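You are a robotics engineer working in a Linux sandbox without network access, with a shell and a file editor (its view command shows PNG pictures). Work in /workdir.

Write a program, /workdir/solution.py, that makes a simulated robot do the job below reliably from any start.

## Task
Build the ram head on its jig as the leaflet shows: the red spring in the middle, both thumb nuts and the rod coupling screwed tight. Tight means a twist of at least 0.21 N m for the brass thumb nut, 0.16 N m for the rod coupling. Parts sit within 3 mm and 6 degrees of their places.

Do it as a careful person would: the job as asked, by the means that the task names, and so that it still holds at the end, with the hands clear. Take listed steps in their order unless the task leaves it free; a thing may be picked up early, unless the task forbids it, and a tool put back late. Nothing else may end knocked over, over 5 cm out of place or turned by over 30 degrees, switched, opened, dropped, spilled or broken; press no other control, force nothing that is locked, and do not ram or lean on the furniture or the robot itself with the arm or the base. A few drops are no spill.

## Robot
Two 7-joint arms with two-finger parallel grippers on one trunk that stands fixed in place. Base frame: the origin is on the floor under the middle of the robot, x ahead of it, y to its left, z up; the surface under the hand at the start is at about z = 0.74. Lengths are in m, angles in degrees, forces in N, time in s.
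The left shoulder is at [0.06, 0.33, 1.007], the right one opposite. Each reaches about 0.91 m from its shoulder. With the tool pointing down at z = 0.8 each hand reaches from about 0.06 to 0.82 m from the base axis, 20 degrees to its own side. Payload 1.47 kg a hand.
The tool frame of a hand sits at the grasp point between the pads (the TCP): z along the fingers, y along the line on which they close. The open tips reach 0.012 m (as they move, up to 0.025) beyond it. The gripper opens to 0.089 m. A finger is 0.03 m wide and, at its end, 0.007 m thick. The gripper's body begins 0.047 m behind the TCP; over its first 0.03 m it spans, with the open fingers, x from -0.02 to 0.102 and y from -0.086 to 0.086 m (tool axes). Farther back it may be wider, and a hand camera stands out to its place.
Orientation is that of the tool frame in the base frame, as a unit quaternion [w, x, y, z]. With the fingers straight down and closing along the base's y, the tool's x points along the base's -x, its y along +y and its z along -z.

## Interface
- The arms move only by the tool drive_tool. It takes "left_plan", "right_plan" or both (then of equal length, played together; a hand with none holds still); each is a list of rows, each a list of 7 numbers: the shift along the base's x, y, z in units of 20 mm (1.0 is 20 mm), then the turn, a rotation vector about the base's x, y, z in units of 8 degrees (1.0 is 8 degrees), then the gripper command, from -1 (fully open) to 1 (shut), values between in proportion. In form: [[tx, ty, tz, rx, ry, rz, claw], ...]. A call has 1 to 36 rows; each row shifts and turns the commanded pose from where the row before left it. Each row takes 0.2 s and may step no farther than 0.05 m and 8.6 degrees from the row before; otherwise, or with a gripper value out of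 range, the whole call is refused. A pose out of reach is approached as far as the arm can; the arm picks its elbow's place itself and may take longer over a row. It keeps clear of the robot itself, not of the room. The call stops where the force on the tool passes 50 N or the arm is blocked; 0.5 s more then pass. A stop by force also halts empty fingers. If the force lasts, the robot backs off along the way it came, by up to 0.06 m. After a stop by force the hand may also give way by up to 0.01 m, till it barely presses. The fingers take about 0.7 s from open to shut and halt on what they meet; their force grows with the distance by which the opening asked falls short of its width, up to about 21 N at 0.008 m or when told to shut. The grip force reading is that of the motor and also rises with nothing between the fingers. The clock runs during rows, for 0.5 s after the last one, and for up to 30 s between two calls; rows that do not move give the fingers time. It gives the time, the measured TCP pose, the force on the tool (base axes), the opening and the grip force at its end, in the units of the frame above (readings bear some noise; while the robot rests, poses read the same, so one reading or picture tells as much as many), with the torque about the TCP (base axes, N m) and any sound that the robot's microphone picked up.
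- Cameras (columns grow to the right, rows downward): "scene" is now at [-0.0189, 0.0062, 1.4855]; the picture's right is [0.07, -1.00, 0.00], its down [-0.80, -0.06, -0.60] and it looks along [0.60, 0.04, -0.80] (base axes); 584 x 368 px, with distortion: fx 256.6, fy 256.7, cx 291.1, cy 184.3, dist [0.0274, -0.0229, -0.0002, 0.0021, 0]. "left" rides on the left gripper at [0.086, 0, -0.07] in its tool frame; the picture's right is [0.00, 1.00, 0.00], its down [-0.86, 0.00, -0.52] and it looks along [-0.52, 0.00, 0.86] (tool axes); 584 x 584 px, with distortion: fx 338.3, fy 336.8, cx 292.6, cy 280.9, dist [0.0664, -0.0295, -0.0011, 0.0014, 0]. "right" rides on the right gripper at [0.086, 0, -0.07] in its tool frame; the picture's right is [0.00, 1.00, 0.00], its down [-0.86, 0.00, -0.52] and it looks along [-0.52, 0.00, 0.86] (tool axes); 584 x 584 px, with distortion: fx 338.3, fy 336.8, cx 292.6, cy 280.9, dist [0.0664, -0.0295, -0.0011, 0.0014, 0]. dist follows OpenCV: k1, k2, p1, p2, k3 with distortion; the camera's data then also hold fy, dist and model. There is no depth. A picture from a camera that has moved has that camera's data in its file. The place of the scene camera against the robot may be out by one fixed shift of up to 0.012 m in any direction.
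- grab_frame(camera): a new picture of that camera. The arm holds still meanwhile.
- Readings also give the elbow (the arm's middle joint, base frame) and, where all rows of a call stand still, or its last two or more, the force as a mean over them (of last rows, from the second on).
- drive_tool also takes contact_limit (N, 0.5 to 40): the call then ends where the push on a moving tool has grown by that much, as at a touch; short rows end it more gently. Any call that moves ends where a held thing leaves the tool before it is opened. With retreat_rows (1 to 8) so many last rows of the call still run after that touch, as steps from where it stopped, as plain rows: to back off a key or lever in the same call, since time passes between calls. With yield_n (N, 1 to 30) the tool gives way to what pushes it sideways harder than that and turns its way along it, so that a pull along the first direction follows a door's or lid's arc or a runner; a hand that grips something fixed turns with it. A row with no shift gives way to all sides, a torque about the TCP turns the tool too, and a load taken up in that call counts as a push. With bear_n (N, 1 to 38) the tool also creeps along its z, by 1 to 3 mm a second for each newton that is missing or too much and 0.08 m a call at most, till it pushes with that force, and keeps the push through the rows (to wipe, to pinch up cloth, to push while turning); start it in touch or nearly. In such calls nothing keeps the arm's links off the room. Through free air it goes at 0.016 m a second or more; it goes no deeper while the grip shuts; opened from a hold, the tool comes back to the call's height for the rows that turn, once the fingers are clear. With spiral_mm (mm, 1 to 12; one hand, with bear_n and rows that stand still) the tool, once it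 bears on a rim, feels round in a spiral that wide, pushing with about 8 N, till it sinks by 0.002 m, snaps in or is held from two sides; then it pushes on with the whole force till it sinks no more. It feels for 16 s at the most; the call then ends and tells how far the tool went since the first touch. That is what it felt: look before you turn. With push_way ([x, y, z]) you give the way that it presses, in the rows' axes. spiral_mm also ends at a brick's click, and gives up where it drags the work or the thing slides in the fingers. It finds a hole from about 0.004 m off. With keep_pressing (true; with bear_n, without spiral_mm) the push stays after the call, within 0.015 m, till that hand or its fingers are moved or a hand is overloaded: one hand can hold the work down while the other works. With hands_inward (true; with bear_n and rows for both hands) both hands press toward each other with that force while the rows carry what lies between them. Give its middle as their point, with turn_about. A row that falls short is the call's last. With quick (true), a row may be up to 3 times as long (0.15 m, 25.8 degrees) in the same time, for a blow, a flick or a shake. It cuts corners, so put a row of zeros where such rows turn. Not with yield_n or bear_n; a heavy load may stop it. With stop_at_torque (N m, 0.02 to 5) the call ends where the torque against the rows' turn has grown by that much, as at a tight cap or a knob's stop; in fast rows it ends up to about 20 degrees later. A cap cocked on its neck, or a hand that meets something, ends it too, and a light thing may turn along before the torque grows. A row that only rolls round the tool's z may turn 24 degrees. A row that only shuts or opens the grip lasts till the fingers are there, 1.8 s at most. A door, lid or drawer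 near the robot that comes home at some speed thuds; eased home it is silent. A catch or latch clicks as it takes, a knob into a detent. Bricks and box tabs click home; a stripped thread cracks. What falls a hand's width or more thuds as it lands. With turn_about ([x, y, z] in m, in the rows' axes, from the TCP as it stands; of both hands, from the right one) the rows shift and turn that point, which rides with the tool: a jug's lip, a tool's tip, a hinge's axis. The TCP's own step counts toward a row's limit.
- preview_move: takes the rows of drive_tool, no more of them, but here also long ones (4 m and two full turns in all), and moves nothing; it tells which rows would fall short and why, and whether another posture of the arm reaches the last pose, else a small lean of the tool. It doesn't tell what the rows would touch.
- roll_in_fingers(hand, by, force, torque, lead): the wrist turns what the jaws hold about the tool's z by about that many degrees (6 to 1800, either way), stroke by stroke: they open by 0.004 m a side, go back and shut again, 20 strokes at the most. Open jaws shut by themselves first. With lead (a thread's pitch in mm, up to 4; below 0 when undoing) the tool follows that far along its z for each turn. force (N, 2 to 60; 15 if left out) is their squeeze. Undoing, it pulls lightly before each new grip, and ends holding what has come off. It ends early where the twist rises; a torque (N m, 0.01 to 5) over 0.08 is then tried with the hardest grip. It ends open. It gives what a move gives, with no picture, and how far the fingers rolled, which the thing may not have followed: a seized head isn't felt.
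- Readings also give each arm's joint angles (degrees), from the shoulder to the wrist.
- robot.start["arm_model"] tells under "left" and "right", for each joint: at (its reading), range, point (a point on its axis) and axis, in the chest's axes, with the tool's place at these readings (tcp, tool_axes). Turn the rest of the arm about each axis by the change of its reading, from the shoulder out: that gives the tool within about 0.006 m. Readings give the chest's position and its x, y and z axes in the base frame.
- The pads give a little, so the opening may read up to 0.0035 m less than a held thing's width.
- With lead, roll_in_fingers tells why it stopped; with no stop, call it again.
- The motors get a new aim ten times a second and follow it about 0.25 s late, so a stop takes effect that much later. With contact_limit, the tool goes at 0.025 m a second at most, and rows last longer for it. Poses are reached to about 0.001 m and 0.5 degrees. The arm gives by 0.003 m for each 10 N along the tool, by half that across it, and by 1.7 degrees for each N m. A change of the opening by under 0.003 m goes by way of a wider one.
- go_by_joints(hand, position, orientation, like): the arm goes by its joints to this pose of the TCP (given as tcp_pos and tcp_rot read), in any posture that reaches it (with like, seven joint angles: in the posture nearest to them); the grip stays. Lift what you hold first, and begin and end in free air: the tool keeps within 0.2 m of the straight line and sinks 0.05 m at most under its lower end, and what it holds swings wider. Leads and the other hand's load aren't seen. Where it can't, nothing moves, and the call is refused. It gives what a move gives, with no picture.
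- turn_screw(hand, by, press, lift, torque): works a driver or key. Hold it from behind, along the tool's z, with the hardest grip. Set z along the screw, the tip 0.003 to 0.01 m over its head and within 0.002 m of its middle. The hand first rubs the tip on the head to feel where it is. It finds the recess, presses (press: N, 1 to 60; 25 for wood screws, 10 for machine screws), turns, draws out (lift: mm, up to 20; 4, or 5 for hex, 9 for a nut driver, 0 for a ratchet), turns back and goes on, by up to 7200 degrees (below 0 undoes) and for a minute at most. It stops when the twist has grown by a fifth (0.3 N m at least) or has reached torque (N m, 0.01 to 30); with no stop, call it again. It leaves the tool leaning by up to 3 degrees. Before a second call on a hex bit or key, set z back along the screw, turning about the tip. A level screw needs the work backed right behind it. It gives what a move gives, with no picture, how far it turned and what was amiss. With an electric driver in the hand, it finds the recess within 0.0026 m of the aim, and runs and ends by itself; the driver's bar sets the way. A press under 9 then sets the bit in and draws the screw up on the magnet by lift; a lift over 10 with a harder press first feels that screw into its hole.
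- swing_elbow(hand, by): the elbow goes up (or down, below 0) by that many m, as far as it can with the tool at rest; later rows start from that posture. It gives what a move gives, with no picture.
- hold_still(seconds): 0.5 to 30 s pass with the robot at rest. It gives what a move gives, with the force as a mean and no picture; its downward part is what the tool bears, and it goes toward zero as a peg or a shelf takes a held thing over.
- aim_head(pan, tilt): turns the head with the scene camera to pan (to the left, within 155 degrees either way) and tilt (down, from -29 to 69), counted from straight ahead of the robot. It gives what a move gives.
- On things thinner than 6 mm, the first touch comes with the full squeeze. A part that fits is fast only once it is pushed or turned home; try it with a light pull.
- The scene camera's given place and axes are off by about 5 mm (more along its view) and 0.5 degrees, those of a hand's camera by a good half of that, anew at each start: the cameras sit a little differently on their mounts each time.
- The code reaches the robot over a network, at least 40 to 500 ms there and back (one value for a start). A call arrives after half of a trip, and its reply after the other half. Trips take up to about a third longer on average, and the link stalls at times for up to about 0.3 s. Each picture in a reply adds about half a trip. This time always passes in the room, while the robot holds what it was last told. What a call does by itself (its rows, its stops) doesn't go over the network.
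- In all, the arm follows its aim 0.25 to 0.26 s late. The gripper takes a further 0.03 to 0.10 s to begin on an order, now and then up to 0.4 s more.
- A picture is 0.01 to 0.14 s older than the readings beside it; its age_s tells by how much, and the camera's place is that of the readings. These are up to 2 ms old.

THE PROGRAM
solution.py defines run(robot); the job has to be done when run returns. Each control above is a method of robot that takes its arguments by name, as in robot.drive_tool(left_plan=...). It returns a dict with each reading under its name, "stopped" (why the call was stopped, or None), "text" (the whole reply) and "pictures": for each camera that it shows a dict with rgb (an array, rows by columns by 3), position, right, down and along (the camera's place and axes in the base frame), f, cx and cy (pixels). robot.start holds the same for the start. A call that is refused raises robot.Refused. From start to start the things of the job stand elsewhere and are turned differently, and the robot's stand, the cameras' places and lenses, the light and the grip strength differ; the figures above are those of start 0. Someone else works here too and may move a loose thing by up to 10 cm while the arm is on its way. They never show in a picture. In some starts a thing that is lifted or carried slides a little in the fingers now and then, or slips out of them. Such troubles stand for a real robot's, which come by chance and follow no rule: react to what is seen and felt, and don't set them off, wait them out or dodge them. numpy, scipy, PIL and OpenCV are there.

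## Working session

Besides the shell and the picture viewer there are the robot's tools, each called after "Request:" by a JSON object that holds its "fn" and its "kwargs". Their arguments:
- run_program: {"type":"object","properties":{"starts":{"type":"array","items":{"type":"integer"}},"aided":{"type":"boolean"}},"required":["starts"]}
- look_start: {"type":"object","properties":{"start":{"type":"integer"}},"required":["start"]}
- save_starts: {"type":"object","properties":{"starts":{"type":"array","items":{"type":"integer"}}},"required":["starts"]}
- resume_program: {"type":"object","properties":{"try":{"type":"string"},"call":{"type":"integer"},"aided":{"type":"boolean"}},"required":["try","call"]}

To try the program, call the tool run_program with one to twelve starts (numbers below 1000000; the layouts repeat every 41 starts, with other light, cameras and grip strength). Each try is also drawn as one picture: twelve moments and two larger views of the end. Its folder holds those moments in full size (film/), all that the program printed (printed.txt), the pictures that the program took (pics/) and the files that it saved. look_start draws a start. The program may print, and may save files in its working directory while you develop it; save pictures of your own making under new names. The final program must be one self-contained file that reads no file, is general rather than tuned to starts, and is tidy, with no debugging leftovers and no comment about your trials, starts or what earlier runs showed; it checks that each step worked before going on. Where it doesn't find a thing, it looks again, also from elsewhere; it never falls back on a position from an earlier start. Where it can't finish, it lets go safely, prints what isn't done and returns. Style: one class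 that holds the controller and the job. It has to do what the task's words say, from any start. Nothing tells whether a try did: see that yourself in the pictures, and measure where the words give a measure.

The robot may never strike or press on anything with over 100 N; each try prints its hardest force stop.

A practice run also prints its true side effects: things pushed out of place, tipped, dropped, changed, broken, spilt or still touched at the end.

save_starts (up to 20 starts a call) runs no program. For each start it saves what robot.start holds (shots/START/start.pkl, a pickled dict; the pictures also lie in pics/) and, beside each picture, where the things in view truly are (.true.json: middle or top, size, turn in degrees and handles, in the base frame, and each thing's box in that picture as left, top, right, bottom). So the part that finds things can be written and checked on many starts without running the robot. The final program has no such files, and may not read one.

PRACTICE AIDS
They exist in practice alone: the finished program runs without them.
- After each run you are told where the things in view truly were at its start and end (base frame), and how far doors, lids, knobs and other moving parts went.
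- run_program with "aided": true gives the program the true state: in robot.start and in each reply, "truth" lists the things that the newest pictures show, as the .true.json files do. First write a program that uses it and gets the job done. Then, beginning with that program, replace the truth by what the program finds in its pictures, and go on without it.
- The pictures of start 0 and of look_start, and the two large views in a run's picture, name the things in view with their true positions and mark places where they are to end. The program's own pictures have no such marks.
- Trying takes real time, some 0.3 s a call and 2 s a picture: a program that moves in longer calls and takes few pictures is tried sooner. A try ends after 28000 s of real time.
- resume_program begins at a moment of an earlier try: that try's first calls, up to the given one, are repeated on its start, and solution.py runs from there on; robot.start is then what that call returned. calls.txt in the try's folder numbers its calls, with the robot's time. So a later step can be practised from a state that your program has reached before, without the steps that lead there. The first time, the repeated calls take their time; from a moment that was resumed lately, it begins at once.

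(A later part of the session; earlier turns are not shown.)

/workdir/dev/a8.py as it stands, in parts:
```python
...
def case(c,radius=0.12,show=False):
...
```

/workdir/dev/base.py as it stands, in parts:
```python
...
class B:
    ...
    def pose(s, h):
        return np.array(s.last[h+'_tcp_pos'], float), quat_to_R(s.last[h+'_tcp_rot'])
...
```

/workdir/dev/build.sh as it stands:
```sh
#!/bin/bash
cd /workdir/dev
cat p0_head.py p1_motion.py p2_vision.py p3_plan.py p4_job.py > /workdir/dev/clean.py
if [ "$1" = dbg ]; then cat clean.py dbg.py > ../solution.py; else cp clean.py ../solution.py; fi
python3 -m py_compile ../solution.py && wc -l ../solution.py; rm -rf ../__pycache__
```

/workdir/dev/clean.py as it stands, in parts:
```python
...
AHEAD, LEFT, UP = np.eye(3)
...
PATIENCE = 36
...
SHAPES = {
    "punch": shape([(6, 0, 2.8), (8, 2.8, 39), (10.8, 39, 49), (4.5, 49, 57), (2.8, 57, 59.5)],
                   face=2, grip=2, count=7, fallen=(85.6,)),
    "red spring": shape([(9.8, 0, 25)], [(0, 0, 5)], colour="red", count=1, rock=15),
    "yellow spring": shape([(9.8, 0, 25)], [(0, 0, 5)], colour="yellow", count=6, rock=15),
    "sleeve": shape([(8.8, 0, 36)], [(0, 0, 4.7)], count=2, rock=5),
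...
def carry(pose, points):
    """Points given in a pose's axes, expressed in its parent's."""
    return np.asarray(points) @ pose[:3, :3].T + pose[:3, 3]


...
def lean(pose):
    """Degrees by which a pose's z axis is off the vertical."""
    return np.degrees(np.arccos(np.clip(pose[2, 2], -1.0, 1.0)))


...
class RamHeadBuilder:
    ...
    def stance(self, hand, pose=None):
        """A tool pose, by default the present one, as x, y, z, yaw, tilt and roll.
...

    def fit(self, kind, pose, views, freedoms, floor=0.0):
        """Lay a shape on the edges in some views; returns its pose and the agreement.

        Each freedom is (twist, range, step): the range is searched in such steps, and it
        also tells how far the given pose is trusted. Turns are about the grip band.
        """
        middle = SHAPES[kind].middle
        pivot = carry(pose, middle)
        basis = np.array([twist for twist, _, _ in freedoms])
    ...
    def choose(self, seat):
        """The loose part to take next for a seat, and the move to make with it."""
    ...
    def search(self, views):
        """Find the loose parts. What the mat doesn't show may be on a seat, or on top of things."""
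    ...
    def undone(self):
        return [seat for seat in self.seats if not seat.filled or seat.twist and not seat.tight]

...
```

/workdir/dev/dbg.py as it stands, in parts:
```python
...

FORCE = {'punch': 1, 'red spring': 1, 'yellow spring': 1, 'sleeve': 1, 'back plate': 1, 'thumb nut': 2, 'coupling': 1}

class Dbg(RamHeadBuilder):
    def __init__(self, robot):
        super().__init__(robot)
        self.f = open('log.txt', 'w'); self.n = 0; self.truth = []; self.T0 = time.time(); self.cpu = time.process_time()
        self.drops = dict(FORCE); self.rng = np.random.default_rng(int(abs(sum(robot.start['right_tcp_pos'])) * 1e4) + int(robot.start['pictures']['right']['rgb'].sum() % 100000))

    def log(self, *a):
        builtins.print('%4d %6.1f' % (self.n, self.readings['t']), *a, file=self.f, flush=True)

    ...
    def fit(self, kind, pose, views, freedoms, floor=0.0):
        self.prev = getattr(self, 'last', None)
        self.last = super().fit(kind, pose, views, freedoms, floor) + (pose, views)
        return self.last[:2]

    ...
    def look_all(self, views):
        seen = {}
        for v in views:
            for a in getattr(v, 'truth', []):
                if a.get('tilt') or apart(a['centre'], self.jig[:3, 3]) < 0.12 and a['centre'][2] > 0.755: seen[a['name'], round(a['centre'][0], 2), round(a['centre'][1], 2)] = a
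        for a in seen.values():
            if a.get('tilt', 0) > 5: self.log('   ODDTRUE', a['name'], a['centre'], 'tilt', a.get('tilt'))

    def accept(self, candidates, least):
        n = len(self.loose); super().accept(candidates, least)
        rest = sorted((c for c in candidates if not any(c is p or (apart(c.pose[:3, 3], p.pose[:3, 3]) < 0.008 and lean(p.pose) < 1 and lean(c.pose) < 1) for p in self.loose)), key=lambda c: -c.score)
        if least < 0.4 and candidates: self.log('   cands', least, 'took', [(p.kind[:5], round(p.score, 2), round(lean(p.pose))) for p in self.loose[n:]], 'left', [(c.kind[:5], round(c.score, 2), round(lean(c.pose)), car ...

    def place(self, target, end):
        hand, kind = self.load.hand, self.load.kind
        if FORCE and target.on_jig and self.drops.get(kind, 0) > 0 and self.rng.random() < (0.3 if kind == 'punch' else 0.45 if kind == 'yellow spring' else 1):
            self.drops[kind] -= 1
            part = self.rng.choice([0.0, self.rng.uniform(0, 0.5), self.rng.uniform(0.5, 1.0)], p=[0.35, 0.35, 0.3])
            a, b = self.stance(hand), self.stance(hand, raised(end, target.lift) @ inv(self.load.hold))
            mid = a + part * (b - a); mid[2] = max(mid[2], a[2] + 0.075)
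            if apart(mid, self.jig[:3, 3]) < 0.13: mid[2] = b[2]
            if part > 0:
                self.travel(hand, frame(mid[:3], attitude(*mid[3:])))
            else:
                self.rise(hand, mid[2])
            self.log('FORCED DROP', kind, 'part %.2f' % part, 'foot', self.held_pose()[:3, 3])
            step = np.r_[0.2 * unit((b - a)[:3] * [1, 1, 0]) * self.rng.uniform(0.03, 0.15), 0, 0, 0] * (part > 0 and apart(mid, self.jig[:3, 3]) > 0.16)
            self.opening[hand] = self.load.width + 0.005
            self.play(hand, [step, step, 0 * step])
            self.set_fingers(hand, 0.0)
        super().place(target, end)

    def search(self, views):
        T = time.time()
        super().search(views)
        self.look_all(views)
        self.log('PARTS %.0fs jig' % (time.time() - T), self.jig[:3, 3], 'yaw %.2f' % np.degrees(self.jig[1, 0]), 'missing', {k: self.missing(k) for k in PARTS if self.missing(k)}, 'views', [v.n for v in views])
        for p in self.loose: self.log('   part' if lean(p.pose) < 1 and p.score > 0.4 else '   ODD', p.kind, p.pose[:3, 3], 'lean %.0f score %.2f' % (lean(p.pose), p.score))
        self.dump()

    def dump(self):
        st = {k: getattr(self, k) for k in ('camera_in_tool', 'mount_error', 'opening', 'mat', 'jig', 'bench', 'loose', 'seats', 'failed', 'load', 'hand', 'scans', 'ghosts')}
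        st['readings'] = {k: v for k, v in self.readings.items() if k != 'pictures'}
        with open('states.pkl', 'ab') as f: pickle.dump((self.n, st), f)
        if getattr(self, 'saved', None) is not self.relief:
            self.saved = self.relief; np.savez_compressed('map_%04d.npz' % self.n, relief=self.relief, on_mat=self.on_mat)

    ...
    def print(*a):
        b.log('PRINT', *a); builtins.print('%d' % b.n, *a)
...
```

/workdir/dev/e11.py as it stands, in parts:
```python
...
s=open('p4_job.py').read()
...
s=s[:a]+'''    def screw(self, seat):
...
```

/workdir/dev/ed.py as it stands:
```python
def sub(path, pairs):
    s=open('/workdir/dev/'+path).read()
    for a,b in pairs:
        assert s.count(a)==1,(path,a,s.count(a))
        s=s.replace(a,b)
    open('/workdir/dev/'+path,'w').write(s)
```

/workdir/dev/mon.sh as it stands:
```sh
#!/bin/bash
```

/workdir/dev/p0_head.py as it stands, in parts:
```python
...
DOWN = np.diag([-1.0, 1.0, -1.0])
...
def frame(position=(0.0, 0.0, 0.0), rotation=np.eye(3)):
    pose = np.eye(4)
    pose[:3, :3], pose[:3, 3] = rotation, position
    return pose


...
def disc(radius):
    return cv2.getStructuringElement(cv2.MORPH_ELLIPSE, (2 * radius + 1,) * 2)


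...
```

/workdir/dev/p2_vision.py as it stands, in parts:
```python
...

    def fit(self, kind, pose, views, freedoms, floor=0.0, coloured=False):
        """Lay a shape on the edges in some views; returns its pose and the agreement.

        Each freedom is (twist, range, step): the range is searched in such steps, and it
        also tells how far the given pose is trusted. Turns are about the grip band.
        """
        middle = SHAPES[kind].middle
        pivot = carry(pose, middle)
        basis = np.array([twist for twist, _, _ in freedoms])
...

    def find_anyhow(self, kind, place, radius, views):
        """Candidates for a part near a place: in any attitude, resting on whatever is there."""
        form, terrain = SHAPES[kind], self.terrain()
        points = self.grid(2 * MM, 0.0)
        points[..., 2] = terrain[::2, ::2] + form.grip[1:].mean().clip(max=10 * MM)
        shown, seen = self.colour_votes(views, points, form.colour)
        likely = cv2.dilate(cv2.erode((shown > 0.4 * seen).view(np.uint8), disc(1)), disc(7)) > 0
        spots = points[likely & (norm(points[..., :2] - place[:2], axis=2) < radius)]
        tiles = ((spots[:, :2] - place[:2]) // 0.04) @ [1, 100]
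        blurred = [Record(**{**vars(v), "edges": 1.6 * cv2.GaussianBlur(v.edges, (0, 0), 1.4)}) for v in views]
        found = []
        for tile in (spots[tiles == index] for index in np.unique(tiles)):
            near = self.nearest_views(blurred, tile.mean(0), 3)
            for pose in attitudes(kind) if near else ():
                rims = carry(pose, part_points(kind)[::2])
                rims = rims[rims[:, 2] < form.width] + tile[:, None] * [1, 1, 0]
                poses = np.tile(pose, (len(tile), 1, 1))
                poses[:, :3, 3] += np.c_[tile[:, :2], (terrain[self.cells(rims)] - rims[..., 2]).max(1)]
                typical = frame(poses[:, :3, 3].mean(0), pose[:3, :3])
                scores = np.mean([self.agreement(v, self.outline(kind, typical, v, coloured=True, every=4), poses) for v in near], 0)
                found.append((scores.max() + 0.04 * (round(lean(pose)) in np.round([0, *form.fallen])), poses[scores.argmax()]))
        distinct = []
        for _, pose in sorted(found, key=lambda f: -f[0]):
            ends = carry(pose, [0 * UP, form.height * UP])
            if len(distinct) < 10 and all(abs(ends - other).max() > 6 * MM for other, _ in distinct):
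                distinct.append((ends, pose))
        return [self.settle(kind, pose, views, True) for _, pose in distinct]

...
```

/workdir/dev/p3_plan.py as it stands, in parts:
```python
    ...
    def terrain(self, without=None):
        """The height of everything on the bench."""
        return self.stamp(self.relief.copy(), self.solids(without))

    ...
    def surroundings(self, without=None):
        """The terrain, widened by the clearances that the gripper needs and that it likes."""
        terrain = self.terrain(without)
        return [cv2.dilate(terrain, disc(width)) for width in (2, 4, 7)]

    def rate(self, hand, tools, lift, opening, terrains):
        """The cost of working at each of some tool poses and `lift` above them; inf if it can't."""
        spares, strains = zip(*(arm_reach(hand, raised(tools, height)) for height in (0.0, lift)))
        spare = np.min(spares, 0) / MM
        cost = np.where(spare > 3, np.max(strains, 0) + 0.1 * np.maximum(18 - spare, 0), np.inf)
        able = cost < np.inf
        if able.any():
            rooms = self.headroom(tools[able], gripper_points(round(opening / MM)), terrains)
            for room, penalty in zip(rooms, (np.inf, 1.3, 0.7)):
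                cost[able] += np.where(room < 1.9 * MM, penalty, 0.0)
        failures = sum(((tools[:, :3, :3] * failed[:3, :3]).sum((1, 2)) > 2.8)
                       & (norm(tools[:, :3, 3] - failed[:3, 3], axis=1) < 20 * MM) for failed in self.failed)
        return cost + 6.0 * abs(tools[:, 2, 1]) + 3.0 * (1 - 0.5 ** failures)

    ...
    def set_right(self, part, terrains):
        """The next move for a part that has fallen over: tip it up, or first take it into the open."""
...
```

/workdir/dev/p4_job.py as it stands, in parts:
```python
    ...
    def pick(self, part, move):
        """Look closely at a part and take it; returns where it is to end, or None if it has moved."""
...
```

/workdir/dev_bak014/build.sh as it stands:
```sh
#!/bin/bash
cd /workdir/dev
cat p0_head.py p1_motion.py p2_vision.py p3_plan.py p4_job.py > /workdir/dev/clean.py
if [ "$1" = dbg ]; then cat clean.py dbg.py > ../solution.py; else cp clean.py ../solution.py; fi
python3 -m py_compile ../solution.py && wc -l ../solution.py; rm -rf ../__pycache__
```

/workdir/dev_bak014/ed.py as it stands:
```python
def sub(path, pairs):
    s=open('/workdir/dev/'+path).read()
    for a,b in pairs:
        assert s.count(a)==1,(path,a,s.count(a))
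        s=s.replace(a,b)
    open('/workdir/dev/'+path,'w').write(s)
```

```bash
cd /workdir/dev; cat > e12.py <<'EOF'
from ed import sub
sub('dbg.py',[
("FORCE = {'punch': 1, 'red spring': 1, 'yellow spring': 1, 'sleeve': 1, 'back plate': 1, 'thumb nut': 2, 'coupling': 1}",
 "FORCE = {'punch': (2, 0.35), 'red spring': (1, 0.15), 'yellow spring': (1, 0.2), 'sleeve': (1, 0.2), 'back plate': (1, 0.15), 'thumb nut': (1, 0.4), 'coupling': (1, 0.4)}"),
("self.drops = dict(FORCE);","self.drops = {k: v[0] for k, v in FORCE.items()};"),
("self.rng.random() < (0.3 if kind == 'punch' else 0.45 if kind == 'yellow spring' else 1):","self.rng.random() < FORCE[kind][1]:"),
("self.rng.uniform(0.5, 1.0)], p=[0.35, 0.35, 0.3])","self.rng.uniform(0.75, 1.0)], p=[0.15, 0.2, 0.65])"),
('''    def fit(self, kind, pose, views, freedoms, floor=0.0):''','''    def fit(self, kind, pose, views, freedoms, floor=0.0, coloured=False):'''),
("super().fit(kind, pose, views, freedoms, floor) +","super().fit(kind, pose, views, freedoms, floor, coloured) +"),
("        if least < 0.4 and candidates: self.log(","        if candidates and self.hunting and (n < len(self.loose) or least < 0.5): self.log("),
("        T = time.time()\n        super().search(views)\n        self.look_all(views)\n","        T = time.time(); self.hunting = False; self.close = []\n        super().search(views)\n        self.look_all(views + self.close); self.hunting = False\n"),
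("self.n = 0; self.truth = [];","self.n = 0; self.hunting = False; self.truth = [];"),
("lean(p.pose) < 1 and p.score > 0.4","lean(p.pose) < 1 and p.score > 0.62 and p.pose[2, 3] < 0.747"),
('''    def dump(self):''','''    def find_anyhow(self, kind, place, radius, views):
        self.dump(); T = time.time(); self.hunting = True; self.close += views
        out = super().find_anyhow(kind, place, radius, views)
        self.log('   HUNT', kind, np.round(place, 3), 'r %.3f' % radius, 'views', [v.n for v in views], '%.0fs' % (time.time() - T), [(round(float(c.score), 2), round(lean(c.pose))) for c in sorted(out, key=lambda c: -c.score)[:4]])
        return out

    def recover(self):
        if self.undone() and self.undone()[0].patience < PATIENCE - 19: raise Exception('GAVE UP (dbg)')
        super().recover()

    def dump(self):'''),
("[(p.kind[:5], round(p.score, 2), round(lean(p.pose))) for p in self.loose[n:]]","[(p.kind[:5], round(float(p.score), 2), round(lean(p.pose)), carry(p.pose, SHAPES[p.kind].height / 2 * UP).round(3).tolist()) for p in self.loose[n:]]"),
("(c.kind[:5], round(c.score, 2),","(c.kind[:5], round(float(c.score), 2),"),
("for c in rest[:5]])","for c in rest[:3]])"),
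])
EOF
python3 e12.py; ./build.sh dbg; python3 -m pyflakes clean.py 2>/dev/null; cat mon.sh sm.sh dt.sh; df -h /workdir | tail -1; du -sh ../runs
cat > a16.py <<'EOF'
from rl import *
# planning for the recorded odd cases
from a8 import case
for c,true in (('C',None),('A',None)):
    b,V,F=case(c); b.loose.append(F[0]); b.failed=[]; b.load=None
    seat=[s for s in b.seats if not s.filled][0]
    T=time.time()
    try:
        part,m=b.choose(seat); print(part.kind,lean(part.pose),m.hand,m.cost,'w',m.grip.width,m.grip.play,b.stance(m.hand,m.pick),b.stance(m.hand,m.put),lean(m.target.ends[0]),'%.0fs'%(time.time()-T))
    except RuntimeError as e: print(e)
EOF
python3 a16.py
```

```text
1740 ../solution.py
#!/bin/bash
#!/bin/bash
# sm.sh run from to : summary lines
awk -v a=${2:-0} -v b=${3:-99999} '$1>=a && $1<=b' /workdir/runs/$1/log.txt | grep -E "${4:-MOVE|HOVER|HOLD|INSERT|PRINT|END|PARTS|ODD|TWIST|NONE}" | sed -e 's/views \[.*//' -e 's/TRUE //g' -e 's/yellow spring/ys/g' -e 's/red spring/rs/g' -e 's/ram //g' -e 's/  */ /g' | cut -c1-190
#!/bin/bash
awk -v a=$2 -v b=$3 '$1>=a && $1<=b' /workdir/runs/$1/log.txt | grep -v -E '   part| look |SEEN' | sed -e 's/TRUE //g' -e 's/yellow spring/ys/g' -e 's/ram //g' -e "s/{'contact_limit': \([0-9]*\)}/cl\1/" -e 's/stopped in row//' -e 's/the force on the tool changed.*/touch/' -e 's/, / /g' -e 's/  */ /g' | cut -c1-${4:-230}
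/dev/vda        252G  2.7G   79G   4% /
1.1G	../runs
   C red spring 5s 0.87*2 L94 | 0.86*1 L90 | 0.86*1 L83 | 0.86*2 L94 | 0.86*1 L90
no way was found to bring a red spring to its seat
   A punch 43s 0.65*1 L82 | 0.54*2 L78 | 0.26 L80 | 0.15 L54 | 0.15 L48
punch 82.16154046707877 left 1.451648164158249 w 0.016 0.014 [ 0.6317  0.0025  0.8233 89.628  -5.1615 -0.1295] [ 0.425   0.0783  0.7716 80.     -8.6    -0.    ] 85.6 3s
```

```bash
cd /workdir/dev; ./sm.sh 014_start8 360 450 | head -12; cat > a17.py <<'EOF'
from rl import *
from a8 import case
b,V,F=case('C'); b.failed=[]; b.load=None; L=list(b.loose)
for f in F[:6]:
    b.loose=L+[f]; terr=b.terrain(f); p0=f.pose.copy()
    out=[]
    for w in ((2,4,7),(1,2,4),(0,2,4)):
        f.pose=p0
        m=b.set_right(f,[cv2.dilate(terr,disc(k)) for k in w])
        out.append(m and '%.1f w%.0f p%.0f t%.0f'%(m.cost,m.grip.width*1000,m.grip.play*1000,lean(m.pick@frame(rotation=DOWN))))
    print(carry(f.pose,0.0125*UP)-b.jig[:3,3],round(lean(p0)),np.degrees(np.arctan2(p0[1,2],p0[0,2])).round(),out)
EOF
python3 a17.py
```

```text
 362 666.5 ODDrs [0.666, -0.101, 0.803] tilt 87
 362 666.5 PARTS 170s jig [ 0.6594 -0.0796 0.741 ] yaw 0.06 missing {} 
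 362 666.5 ODD rs [ 0.6759 -0.095 0.802 ] lean 90 score 0.89
 362 666.5 PRINT Setback: no way was found to bring a rs to its seat
 405 788.4 SEEN rs score 0.00 col 0.00 d [0. 0. 0.] NONE rs err [-6.6 21.4 12.5] tilt 87
 408 793.1 SEEN rs score 0.04 col 0.00 d [-0.1 0.2 1.1] NONE rs err [-6.6 21.4 12.5] tilt 87
 411 797.7 SEEN rs score 0.23 col 0.00 d [-0.3 -0.1 -0.8] NONE rs err [-6.6 21.4 12.5] tilt 87
 414 802.7 SEEN rs score 0.07 col 0.31 d [-0.7 0.4 -4. ] NONE rs err [-6.6 21.4 12.5] tilt 87
 426 821.5 ODDrs [0.666, -0.101, 0.803] tilt 87
 426 821.5 PARTS 186s jig [ 0.6594 -0.0796 0.741 ] yaw 0.06 missing {} 
 426 821.5 ODD rs [ 0.6757 -0.0927 0.8058] lean 96 score 0.90
 426 821.5 MOVE rs #7 right stop 96>90 w25 p7 cost 5.9 from [ 0.665 -0.1 0.831] yaw -56 tilt 0 to [0.462 0.002 0.778] yaw -40 tilt 0 across 0 depth -2.0 (24s, real 1551)
   C red spring 5s 0.87*2 L94 | 0.86*1 L90 | 0.86*1 L83 | 0.86*2 L94 | 0.86*1 L90
[ 0.0056 -0.0212  0.0633] 94 -147.0 [None, '7.1 w25 p7 t0', '7.1 w25 p7 t0']
[ 0.0056 -0.0216  0.062 ] 90 32.0 [None, '6.6 w25 p7 t0', '6.6 w25 p7 t0']
[ 0.006  -0.0212  0.0626] 83 34.0 [None, None, None]
[ 0.0057 -0.0212  0.0632] 94 -147.0 [None, '7.0 w25 p7 t1', '7.0 w25 p7 t1']
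[ 0.0057 -0.0214  0.062 ] 90 -148.0 [None, '6.6 w25 p7 t0', '6.6 w25 p7 t0']
[ 0.0069 -0.022   0.062 ] 90 -137.0 [None, '6.6 w25 p7 t0', '6.6 w25 p7 t0']
```

```bash
cd /workdir/dev; cat > e13.py <<'EOF'
from ed import sub
sub('p3_plan.py',[('for width in (2, 4, 7)]','for width in (1, 2, 4, 7)]'),('(np.inf, 1.3, 0.7)','(np.inf, 4.0, 1.3, 0.7)')])
EOF
python3 e13.py; ./build.sh dbg; rm -rf ../dev_bak010 ../dev_bak011; cp -r ../dev ../dev_bak015
```

```text
1740 ../solution.py
```

Request:
{"fn": "run_program", "kwargs": {"starts": [43,47,50,52,55,56], "aided": true}}

```text
start 43: the program ran to its end; ended at 2580 s after 989 calls; force stops 0; side effects: none; picture: runs/015_start43/film.png
truly, at the start (base frame, m): ram punch middle [0.494, 0.237, 0.77], turned 85.0 degrees; red spring middle [0.538, -0.118, 0.752], turned -113.0 degrees; ram punch middle [0.653, 0.191, 0.75], turned 29.0 degrees; yellow spring middle [0.633, -0.275, 0.752], turned -128.0 degrees; ram punch middle [0.579, 0.164, 0.77], turned 73.0 degrees; yellow spring middle [0.698, -0.072, 0.752], turned -103.0 degrees; ram punch middle [0.653, 0.424, 0.774], turned 24.0 degrees; yellow spring middle [0.795, -0.065, 0.752], turned -61.0 degrees; ram punch middle [0.575, 0.031, 0.77], turned -38.0 degrees; yellow spring middle [0.713, -0.128, 0.752], turned -75.0 degrees; ram punch middle [0.561, 0.105, 0.77], turned 62.0 degrees; yellow spring middle [0.646, -0.082, 0.752], turned -103.0 degrees; ram punch middle [0.71, 0.451, 0.77], turned -47.0 degrees; yellow spring middle [0.622, -0.146, 0.752], turned -106.0 degrees; ram back plate middle [0.818, 0.275, 0.76], turned -79.0 degrees; spacer sleeve middle [0.515, 0.173, 0.758], turned 64.0 degrees
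truly, at the end (base frame, m): ram punch middle [0.893, -0.044, 0.75], turned -143.0 degrees; red spring middle [0.538, -0.118, 0.752], turned -113.0 degrees; ram punch middle [0.69, 0.034, 0.783], turned 127.0 degrees; yellow spring middle [0.633, -0.275, 0.752], turned -128.0 degrees; ram punch middle [0.689, 0.107, 0.783], turned 142.0 degrees; yellow spring middle [0.698, -0.072, 0.752], turned -103.0 degrees; ram punch middle [0.731, 0.106, 0.783], turned 11.0 degrees; yellow spring middle [0.795, -0.065, 0.752], turned -61.0 degrees; ram punch middle [0.71, 0.071, 0.783], turned 35.0 degrees; yellow spring middle [0.713, -0.128, 0.752], turned -75.0 degrees; ram punch middle [0.669, 0.07, 0.783], turned 59.0 degrees; yellow spring middle [0.646, -0.082, 0.752], turned -103.0 degrees; ram punch middle [0.752, 0.07, 0.783], turned -34.0 degrees; yellow spring middle [0.622, -0.146, 0.752], turned -106.0 degrees; ram back plate middle [0.818, 0.275, 0.76], turned -79.0 degrees; spacer sleeve middle [0.515, 0.173, 0.758], turned 64.0 degrees
116 Setback: the part slipped out of the fingers
210 Setback: the part slipped out of the fingers
432 Setback: no loose punch was found
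530 Setback: no loose punch was found
619 Setback: no loose punch was found
706 Setback: no loose punch was found
804 Setback: no loose punch was found
893 Setback: no loose punch was found
989 Setback: no loose punch was found
989 Traceback (most recent call last):
  File "solution.py", line 1737, in run
    b.build()
    ~~~~~~~^^
  File "solution.py", line 1559, in build
    self.recover()
    ~~~~~~~~~~~~^^
  File "solution.py", line 1704, in recover
    if self.undone() and self.undone()[0].patience < PATIENCE - 19: raise Exception('GAVE UP (dbg)')
                                                                    ^^^^^^^^^^^^^^^^^^^^^^^^^^^^^^^^
Exception: GAVE UP (dbg)

start 47: the program ran to its end; ended at 2705 s after 1004 calls; force stops 0; side effects: none; picture: runs/015_start47/film.png
truly, at the start (base frame, m): ram punch middle [0.686, 0.254, 0.77], turned -51.0 degrees; red spring middle [0.398, -0.304, 0.752], turned 25.0 degrees; ram punch middle [0.401, 0.047, 0.77], turned -173.0 degrees; yellow spring middle [0.374, -0.144, 0.752], turned 53.0 degrees; ram punch middle [0.454, 0.138, 0.77], turned 104.0 degrees; yellow spring middle [0.769, 0.009, 0.752], turned 60.0 degrees; ram punch middle [0.599, 0.2, 0.77], turned 177.0 degrees; yellow spring middle [0.438, -0.077, 0.752], turned -121.0 degrees; ram punch middle [0.445, 0.287, 0.77], turned 50.0 degrees; yellow spring middle [0.666, -0.117, 0.752], turned -67.0 degrees; ram punch middle [0.488, 0.188, 0.77], turned -39.0 degrees; yellow spring middle [0.388, -0.021, 0.752], turned -93.0 degrees; ram punch middle [0.749, 0.144, 0.77], turned -62.0 degrees; yellow spring middle [0.595, -0.183, 0.752], turned -103.0 degrees; ram back plate middle [0.696, 0.406, 0.76], turned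 -1.0 degrees; spacer sleeve middle [0.456, 0.01, 0.758], turned 178.0 degrees
truly, at the end (base frame, m): ram punch middle [0.589, 0.106, 0.783], turned -139.0 degrees; red spring middle [0.398, -0.304, 0.752], turned 25.0 degrees; ram punch middle [0.611, 0.07, 0.783], turned -169.0 degrees; yellow spring middle [0.374, -0.144, 0.752], turned 53.0 degrees; ram punch middle [0.589, 0.034, 0.783], turned 173.0 degrees; yellow spring middle [0.769, 0.009, 0.752], turned 60.0 degrees; ram punch middle [0.652, 0.034, 0.802], turned -143.0 degrees; yellow spring middle [0.438, -0.077, 0.752], turned -121.0 degrees; ram punch middle [0.652, 0.07, 0.783], turned 39.0 degrees; yellow spring middle [0.666, -0.117, 0.752], turned -67.0 degrees; ram punch middle [0.631, 0.106, 0.783], turned -13.0 degrees; yellow spring middle [0.388, -0.021, 0.752], turned -93.0 degrees; ram punch middle [0.568, 0.07, 0.783], turned -58.0 degrees; yellow spring middle [0.595, -0.183, 0.752], turned -103.0 degrees; ram back plate middle [0.696, 0.406, 0.76], turned -1.0 degrees; spacer sleeve middle [0.456, 0.01, 0.758], turned 178.0 degrees
74 Setback: the part slipped out of the fingers
189 Setback: the part slipped out of the fingers
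344 Setback: the punch is not where it was seen
488 Setback: no loose punch was found
574 Setback: no loose punch was found
660 Setback: no loose punch was found
746 Setback: no loose punch was found
832 Setback: no loose punch was found
918 Setback: no loose punch was found
1004 Setback: no loose punch was found
1004 Traceback (most recent call last):
  File "solution.py", line 1737, in run
    b.build()
    ~~~~~~~^^
  File "solution.py", line 1559, in build
    self.recover()
    ~~~~~~~~~~~~^^
  File "solution.py", line 1704, in recover
    if self.undone() and self.undone()[0].patience < PATIENCE - 19: raise Exception('GAVE UP (dbg)')
                                                                    ^^^^^^^^^^^^^^^^^^^^^^^^^^^^^^^^
Exception: GAVE UP (dbg)

start 50: the program ran to its end; ended at 1813 s after 766 calls; force stops 0; side effects: none; picture: runs/015_start50/film.png
truly, at the start (base frame, m): ram punch middle [0.742, 0.276, 0.77], turned 126.0 degrees; red spring middle [0.383, -0.314, 0.752], turned 146.0 degrees; ram punch middle [0.495, -0.03, 0.77], turned 175.0 degrees; yellow spring middle [0.494, -0.437, 0.752], turned -119.0 degrees; ram punch middle [0.72, 0.015, 0.77], turned 139.0 degrees; yellow spring middle [0.611, -0.272, 0.752], turned -100.0 degrees; ram punch middle [0.723, -0.119, 0.77], turned -17.0 degrees; yellow spring middle [0.602, -0.328, 0.752], turned -79.0 degrees; ram punch middle [0.48, 0.096, 0.77], turned 167.0 degrees; yellow spring middle [0.647, -0.335, 0.752], turned -101.0 degrees; ram punch middle [0.684, 0.289, 0.77], turned 53.0 degrees; yellow spring middle [0.576, -0.213, 0.752], turned -117.0 degrees; ram punch middle [0.614, 0.315, 0.77], turned -84.0 degrees; yellow spring middle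 [0.408, -0.21, 0.752], turned -62.0 degrees; ram back plate middle [0.72, 0.16, 0.76], turned -88.0 degrees; spacer sleeve middle [0.467, -0.135, 0.758], turned 38.0 degrees
truly, at the end (base frame, m): ram back plate middle [0.61, -0.08, 0.848], turned -90.0 degrees; brass thumb nut middle [0.61, -0.142, 0.842], turned -124.0 degrees; brass thumb nut middle [0.61, -0.018, 0.842], turned -164.0 degrees; rod coupling middle [0.61, -0.08, 0.874], turned 101.0 degrees
113 Setback: the part slipped out of the fingers
182 Setback: the part slipped out of the fingers
432 Setback: the part slipped out of the fingers
766 The ram head is built.

start 52: the program ran to its end; ended at 697 s after 364 calls; force stops 0; side effects: none; picture: runs/015_start52/film.png
truly, at the start (base frame, m): ram punch middle [0.66, -0.018, 0.77], turned -42.0 degrees; red spring middle [0.4, -0.409, 0.752], turned -88.0 degrees; ram punch middle [0.464, -0.139, 0.77], turned -69.0 degrees; yellow spring middle [0.636, -0.492, 0.752], turned 113.0 degrees; ram punch middle [0.542, -0.105, 0.77], turned -91.0 degrees; yellow spring middle [0.796, -0.154, 0.752], turned -27.0 degrees; ram punch middle [0.396, 0.032, 0.77], turned -22.0 degrees; yellow spring middle [0.616, -0.282, 0.752], turned -53.0 degrees; ram punch middle [0.65, 0.262, 0.77], turned 108.0 degrees; yellow spring middle [0.739, -0.384, 0.752], turned -102.0 degrees; ram punch middle [0.799, 0.207, 0.77], turned -63.0 degrees; yellow spring middle [0.556, -0.302, 0.752], turned -91.0 degrees; ram punch middle [0.543, -0.056, 0.77], turned -56.0 degrees; yellow spring middle [0.514, -0.256, 0.752], turned 71.0 degrees; ram back plate middle [0.753, 0.094, 0.76], turned -93.0 degrees; spacer sleeve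 middle [0.539, -0.188, 0.758], turned -73.0 degrees
truly, at the end (base frame, m): ram punch middle [0.701, -0.13, 0.783], turned -47.0 degrees; ram punch middle [0.391, -0.112, 0.75], turned -107.0 degrees; yellow spring middle [0.636, -0.492, 0.752], turned 113.0 degrees; ram punch middle [0.681, -0.094, 0.783], turned -59.0 degrees; yellow spring middle [0.796, -0.154, 0.752], turned -27.0 degrees; ram punch middle [0.487, -0.007, 0.75], turned -57.0 degrees; yellow spring middle [0.616, -0.282, 0.752], turned -53.0 degrees; ram punch middle [0.725, 0.005, 0.75], turned -143.0 degrees; yellow spring middle [0.739, -0.384, 0.752], turned -102.0 degrees; ram punch middle [0.639, -0.094, 0.783], turned -34.0 degrees; yellow spring middle [0.556, -0.302, 0.752], turned -91.0 degrees; ram punch middle [0.66, -0.129, 0.783], turned -63.0 degrees; yellow spring middle [0.514, -0.256, 0.752], turned 71.0 degrees; ram back plate middle [0.753, 0.094, 0.76], turned -93.0 degrees; spacer sleeve middle [0.539, -0.188, 0.758], turned -73.0 degrees; brass thumb nut middle [0.818, -0.296, 0.748], turned -68.0 degrees
90 Setback: the part slipped out of the fingers
160 Setback: the part slipped out of the fingers
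298 Setback: the part slipped out of the fingers
354 Setback: the right arm fell short of its goal
356 Setback: the right arm fell short of its goal
358 Setback: the right arm fell short of its goal
360 Setback: the right arm fell short of its goal
362 Setback: the right arm fell short of its goal
364 Setback: the right arm fell short of its goal
364 Traceback (most recent call last):
  File "solution.py", line 1737, in run
    b.build()
    ~~~~~~~^^
  File "solution.py", line 1559, in build
    self.recover()
    ~~~~~~~~~~~~^^
  File "solution.py", line 1704, in recover
    if self.undone() and self.undone()[0].patience < PATIENCE - 19: raise Exception('GAVE UP (dbg)')
                                                                    ^^^^^^^^^^^^^^^^^^^^^^^^^^^^^^^^
Exception: GAVE UP (dbg)

start 55: the program ran to its end; ended at 2918 s after 1220 calls; force stops 0; side effects: none; picture: runs/015_start55/film.png
truly, at the start (base frame, m): ram punch middle [0.461, -0.087, 0.77], turned -70.0 degrees; red spring middle [0.434, -0.41, 0.752], turned -70.0 degrees; ram punch middle [0.443, 0.002, 0.77], turned -126.0 degrees; yellow spring middle [0.518, -0.376, 0.752], turned -98.0 degrees; ram punch middle [0.622, 0.135, 0.77], turned -171.0 degrees; yellow spring middle [0.534, -0.155, 0.752], turned -77.0 degrees; ram punch middle [0.552, 0.091, 0.75], turned 156.0 degrees; yellow spring middle [0.602, -0.225, 0.752], turned -59.0 degrees; ram punch middle [0.457, 0.064, 0.77], turned -50.0 degrees; yellow spring middle [0.663, -0.321, 0.752], turned -115.0 degrees; ram punch middle [0.655, 0.179, 0.77], turned -127.0 degrees; yellow spring middle [0.411, -0.084, 0.752], turned -77.0 degrees; ram punch middle [0.71, 0.13, 0.77], turned 67.0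 degrees; yellow spring middle [0.421, -0.16, 0.752], turned 69.0 degrees; ram back plate middle [0.725, 0.347, 0.76], turned 156.0 degrees; spacer sleeve middle [0.725, -0.026, 0.758], turned 102.0 degrees
truly, at the end (base frame, m): ram back plate middle [0.61, -0.029, 0.848], turned 90.0 degrees; brass thumb nut middle [0.61, -0.092, 0.843], turned -92.0 degrees; brass thumb nut middle [0.61, 0.032, 0.842], turned -53.0 degrees; rod coupling middle [0.61, -0.029, 0.874], turned 21.0 degrees
113 Setback: the part slipped out of the fingers
229 Setback: the part slipped out of the fingers
320 Setback: the right arm fell short of its goal
632 Setback: the red spring is not where it was seen
856 Setback: the part slipped out of the fingers
952 Setback: the back plate would not go down at its place
1034 Setback: the part slipped out of the fingers
1220 The ram head is built.

start 56: the program ran to its end; ended at 2904 s after 1270 calls; force stops 0; side effects: none; picture: runs/015_start56/film.png
truly, at the start (base frame, m): ram punch middle [0.349, 0.173, 0.77], turned 125.0 degrees; red spring middle [0.593, -0.392, 0.752], turned -108.0 degrees; ram punch middle [0.428, 0.174, 0.77], turned 138.0 degrees; yellow spring middle [0.492, -0.349, 0.752], turned -112.0 degrees; ram punch middle [0.433, 0.322, 0.77], turned -156.0 degrees; yellow spring middle [0.568, -0.234, 0.752], turned -108.0 degrees; ram punch middle [0.518, 0.038, 0.75], turned -4.0 degrees; yellow spring middle [0.556, -0.289, 0.752], turned -90.0 degrees; ram punch middle [0.501, 0.353, 0.77], turned 135.0 degrees; yellow spring middle [0.679, -0.279, 0.752], turned -62.0 degrees; ram punch middle [0.454, -0.059, 0.77], turned -5.0 degrees; yellow spring middle [0.502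, -0.123, 0.752], turned -88.0 degrees; ram punch middle [0.718, 0.29, 0.77], turned -172.0 degrees; yellow spring middle [0.491, -0.286, 0.752], turned -115.0 degrees; ram back plate middle [0.698, 0.143, 0.76], turned 166.0 degrees; spacer sleeve middle [0.659, -0.431, 0.758], turned 120.0 degrees
truly, at the end (base frame, m): ram back plate middle [0.611, -0.08, 0.848], turned 90.0 degrees; brass thumb nut middle [0.61, -0.142, 0.843], turned 27.0 degrees; brass thumb nut middle [0.61, -0.018, 0.842], turned -137.0 degrees; rod coupling middle [0.611, -0.08, 0.874], turned 72.0 degrees
115 Setback: the part slipped out of the fingers
252 Setback: the part slipped out of the fingers
472 Setback: the punch would not go down at its place
623 Setback: the part slipped out of the fingers
733 Setback: the part slipped out of the fingers
846 Setback: the part slipped out of the fingers
895 Setback: the part slipped out of the fingers
1051 Setback: the part slipped out of the fingers
1126 Setback: the coupling is not where it was seen
1270 The ram head is built.
```

```bash
cd /workdir/dev; R='FORCED|PRINT|HUNT|cands|ODD|PARTS|END'; ./sm.sh 015_start43 0 535 "$R" | cut -c1-220; echo; ./sm.sh 015_start47 0 490 "$R"; echo; ./sm.sh 015_start52 0 356 "$R"
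```

```text
 88 171.2 HUNT punch [0.653 0.194 0.75 ] r 0.034 
 88 171.2 cands 0.6 took [('punch', 0.62, 86, [0.652, 0.192, 0.751])] left [('punch', 0.62, 86, [0.652, 0.192, 0.751]), ('punch', 0.54, 79, [0.651, 0.191, 0.754]), ('punch', 0.54, 79, [0.651
 88 171.2 cands 0.45 took [] left [('punch', 0.62, 86, [0.652, 0.192, 0.751]), ('punch', 0.54, 79, [0.651, 0.191, 0.754]), ('punch', 0.54, 79, [0.651, 0.191, 0.754])]
 88 171.2 ODDpunch [0.653, 0.191, 0.75] tilt 85
 88 171.2 PARTS 157s jig [0.7093 0.0706 0.7412] yaw 0.01 missing {} 
 88 171.2 ODD punch [0.6525 0.4237 0.7412] lean 0 score 0.60
 88 171.2 ODD punch [0.6482 0.221 0.749 ] lean 86 score 0.62
 114 246.9 FORCED DROP punch part 0.88 foot [0.7203 0.0899 0.8658]
 116 250.1 PRINT Setback: the part slipped out of the fingers
 176 362.0 HUNT punch [0.652 0.193 0.75 ] r 0.033 
 176 362.0 cands 0.6 took [('punch', 0.64, 86, [0.652, 0.192, 0.751])] left [('punch', 0.63, 86, [0.652, 0.192, 0.751]), ('punch', 0.54, 79, [0.652, 0.192, 0.754]), ('punch', 0.54, 79, [0.65
 185 393.9 HUNT punch [0.709 0.071 0.803] r 0.120 
 185 393.9 cands 0.6 took [('punch', 0.68, 0, [0.719, 0.09, 0.822])] left [('punch', 0.63, 86, [0.652, 0.192, 0.751]), ('punch', 0.61, 5, [0.721, 0.09, 0.824]), ('punch', 0.6, 7, [0.721, 0.0
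 185 393.9 cands 0.45 took [] left [('punch', 0.63, 86, [0.652, 0.192, 0.751]), ('punch', 0.61, 5, [0.721, 0.09, 0.824]), ('punch', 0.6, 7, [0.721, 0.091, 0.824])]
 185 393.9 ODDpunch [0.653, 0.191, 0.75] tilt 85
 185 393.9 PARTS 237s jig [0.7093 0.0706 0.7412] yaw 0.01 missing {} 
 185 393.9 ODD punch [0.6482 0.221 0.749 ] lean 86 score 0.64
 185 393.9 ODD punch [0.7192 0.09 0.7924] lean 0 score 0.68
 208 470.3 FORCED DROP punch part 0.89 foot [0.7191 0.0619 0.8653]
 210 473.0 PRINT Setback: the part slipped out of the fingers
 270 581.8 HUNT punch [0.652 0.194 0.75 ] r 0.034 
 270 581.8 cands 0.6 took [('punch', 0.64, 86, [0.652, 0.191, 0.751])] left [('punch', 0.63, 86, [0.652, 0.191, 0.751]), ('punch', 0.63, 86, [0.652, 0.191, 0.751]), ('punch', 0.56, 79, [0.65
 281 611.8 HUNT punch [ 0.872 -0.033 0.75 ] r 0.022 
 290 630.6 HUNT punch [0.709 0.071 0.803] r 0.120 
 299 675.9 HUNT punch [0.817 0.275 0.741] r 0.100 
 308 720.5 HUNT punch [0.638 0.324 0.75 ] r 0.130 
 308 720.5 cands 0.45 took [] left [('punch', 0.63, 86, [0.652, 0.191, 0.751]), ('punch', 0.63, 86, [0.652, 0.191, 0.751]), ('punch', 0.56, 79, [0.651, 0.191, 0.754])]
 308 720.5 ODDpunch [0.893, -0.044, 0.75] tilt 85
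 308 720.5 ODDpunch [0.653, 0.191, 0.75] tilt 85
 308 720.5 PARTS 388s jig [0.7093 0.0706 0.7412] yaw 0.01 missing {'punch': 1} 
 308 720.5 ODD punch [0.6481 0.2208 0.749 ] lean 86 score 0.64
 432 931.5 PRINT Setback: no loose punch was found
 492 1046.1 HUNT punch [0.669 0.426 0.75 ] r 0.025 
 503 1087.2 HUNT punch [ 0.872 -0.033 0.75 ] r 0.022 
 512 1111.1 HUNT punch [0.709 0.071 0.803] r 0.120 
 521 1156.7 HUNT punch [0.817 0.275 0.741] r 0.100 
 530 1201.6 HUNT punch [0.638 0.324 0.75 ] r 0.130 
 530 1201.6 cands 0.45 took [] left [('punch', 0.31, 92, [0.61, 0.361, 0.783]), ('punch', 0.3, 54, [0.599, 0.293, 0.796]), ('punch', 0.3, 54, [0.599, 0.353, 0.796])]
 530 1201.6 ODDpunch [0.893, -0.044, 0.75] tilt 85
 530 1201.6 PARTS 538s jig [0.7093 0.0706 0.7412] yaw 0.01 missing {'punch': 1} 
 530 1201.6 PRINT Setback: no loose punch was found

 65 102.4 PARTS 88s jig [0.61 0.0702 0.7399] yaw -0.10 missing {} 
 72 143.2 FORCED DROP punch part 0.00 foot [0.4537 0.1388 0.8152]
 74 145.6 PRINT Setback: the part slipped out of the fingers
 133 264.0 HUNT punch [0.885 0.538 0.749] r 0.034 
 142 292.8 HUNT punch [0.48 0.02 0.749] r 0.034 
 142 292.8 cands 0.6 took [('punch', 0.65, 85, [0.481, 0.022, 0.752])] left [('punch', 0.64, 86, [0.482, 0.022, 0.75]), ('punch', 0.41, 60, [0.476, 0.018, 0.766]), ('punch', 0.36, 54, [0.48,
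 142 292.8 cands 0.45 took [] left [('punch', 0.64, 86, [0.482, 0.022, 0.75]), ('punch', 0.41, 60, [0.476, 0.018, 0.766]), ('punch', 0.36, 54, [0.48, 0.02, 0.762])]
 142 292.8 ODDpunch [0.481, 0.022, 0.75] tilt 85
 142 292.8 PARTS 161s jig [0.61 0.0702 0.7399] yaw -0.10 missing {} 
 142 292.8 ODD punch [ 0.4957 -0.004 0.749 ] lean 85 score 0.65
 187 372.3 FORCED DROP punch part 0.94 foot [0.6271 0.1124 0.8657]
 189 374.7 PRINT Setback: the part slipped out of the fingers
 246 481.4 HUNT punch [0.48 0.019 0.749] r 0.033 
 246 481.4 cands 0.6 took [('punch', 0.65, 86, [0.481, 0.021, 0.75])] left [('punch', 0.6, 79, [0.48, 0.021, 0.753]), ('punch', 0.45, 61, [0.48, 0.018, 0.76]), ('punch', 0.39, 39, [0.482, 0.
 257 518.5 HUNT punch [0.894 0.536 0.749] r 0.031 
 266 541.7 HUNT punch [0.61 0.07 0.802] r 0.120 
 275 587.8 HUNT punch [0.696 0.407 0.74 ] r 0.100 
 284 632.4 HUNT punch [0.538 0.326 0.749] r 0.130 
 284 632.4 cands 0.45 took [('punch', 0.45, 61, [0.48, 0.018, 0.76])] left [('punch', 0.6, 79, [0.48, 0.021, 0.753]), ('punch', 0.43, 36, [0.662, 0.026, 0.778]), ('punch', 0.4, 54, [0.644, 0
 284 632.4 ODDpunch [0.481, 0.022, 0.75] tilt 85
 284 632.4 ODDpunch [0.652, 0.034, 0.802] tilt 85
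 284 632.4 PARTS 423s jig [0.61 0.0702 0.7399] yaw -0.10 missing {} 
 284 632.4 ODD punch [ 0.4947 -0.0046 0.7477] lean 86 score 0.65
 284 632.4 ODD punch [ 0.4948 -0.0035 0.7455] lean 61 score 0.45
 344 760.4 PRINT Setback: the punch is not where it was seen
 401 866.4 HUNT punch [0.48 0.021 0.749] r 0.034 
 412 907.7 HUNT punch [0.892 0.537 0.749] r 0.032 
 421 936.6 HUNT punch [0.61 0.07 0.802] r 0.120 
 430 982.5 HUNT punch [0.696 0.406 0.74 ] r 0.100 
 439 1027.1 HUNT punch [0.538 0.326 0.749] r 0.130 
 439 1027.1 cands 0.45 took [('punch', 0.65, 86, [0.481, 0.022, 0.75])] left [('punch', 0.54, 75, [0.48, 0.022, 0.755]), ('punch', 0.5, 62, [0.48, 0.018, 0.76]), ('punch', 0.42, 36, [0.662, 
 439 1027.1 ODDpunch [0.481, 0.022, 0.75] tilt 85
 439 1027.1 ODDpunch [0.652, 0.034, 0.802] tilt 85
 439 1027.1 PARTS 434s jig [0.61 0.0702 0.7399] yaw -0.10 missing {'punch': 1} 
 439 1027.1 ODD punch [ 0.4951 -0.0042 0.7477] lean 86 score 0.65
 488 1130.5 PRINT Setback: no loose punch was found

 64 97.1 PARTS 98s jig [ 0.6605 -0.1297 0.7404] yaw 0.06 missing {} 
 90 163.3 PRINT Setback: the part slipped out of the fingers
 148 274.3 HUNT punch [ 0.488 -0.006 0.749] r 0.033 
 148 274.3 cands 0.6 took [('punch', 0.66, 86, [0.488, -0.007, 0.75])] left [('punch', 0.66, 86, [0.487, -0.007, 0.75]), ('punch', 0.62, 82, [0.487, -0.007, 0.752]), ('punch', 0.48, 72, [0.4
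 148 274.3 cands 0.45 took [] left [('punch', 0.66, 86, [0.487, -0.007, 0.75]), ('punch', 0.62, 82, [0.487, -0.007, 0.752]), ('punch', 0.48, 72, [0.487, -0.005, 0.756])]
 148 274.3 ODDpunch [0.487, -0.007, 0.75] tilt 85
 148 274.3 PARTS 115s jig [ 0.6605 -0.1297 0.7404] yaw 0.06 missing {} 
 148 274.3 ODD punch [0.513 0.0086 0.7481] lean 86 score 0.66
 158 313.8 FORCED DROP punch part 0.02 foot [ 0.4702 -0.1392 0.8163]
 160 316.1 PRINT Setback: the part slipped out of the fingers
 220 434.9 HUNT punch [ 0.39 -0.113 0.749] r 0.033 
 220 434.9 cands 0.6 took [('punch', 0.69, 85, [0.392, -0.112, 0.751])] left [('punch', 0.68, 86, [0.392, -0.112, 0.75]), ('punch', 0.68, 86, [0.392, -0.112, 0.75]), ('punch', 0.68, 85, [0.3
 231 476.8 HUNT punch [ 0.488 -0.006 0.749] r 0.033 
 231 476.8 cands 0.6 took [('punch', 0.69, 85, [0.488, -0.007, 0.751])] left [('punch', 0.69, 86, [0.488, -0.007, 0.75]), ('punch', 0.69, 86, [0.488, -0.007, 0.75]), ('punch', 0.68, 86, [0.3
 231 476.8 cands 0.45 took [] left [('punch', 0.69, 86, [0.488, -0.007, 0.75]), ('punch', 0.69, 86, [0.488, -0.007, 0.75]), ('punch', 0.68, 86, [0.392, -0.112, 0.75])]
 231 476.8 ODDpunch [0.391, -0.112, 0.75] tilt 85
 231 476.8 ODDpunch [0.487, -0.007, 0.75] tilt 85
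 231 476.8 PARTS 202s jig [ 0.6605 -0.1297 0.7404] yaw 0.06 missing {} 
 231 476.8 ODD punch [ 0.4196 -0.1216 0.7483] lean 85 score 0.69
 231 476.8 ODD punch [0.5136 0.0084 0.7483] lean 85 score 0.69
 296 591.5 FORCED DROP punch part 0.79 foot [ 0.6258 -0.0497 0.8673]
 298 593.8 PRINT Setback: the part slipped out of the fingers
 354 688.5 PRINT Setback: the right arm fell short of its goal
 356 690.2 PRINT Setback: the right arm fell short of its goal
```

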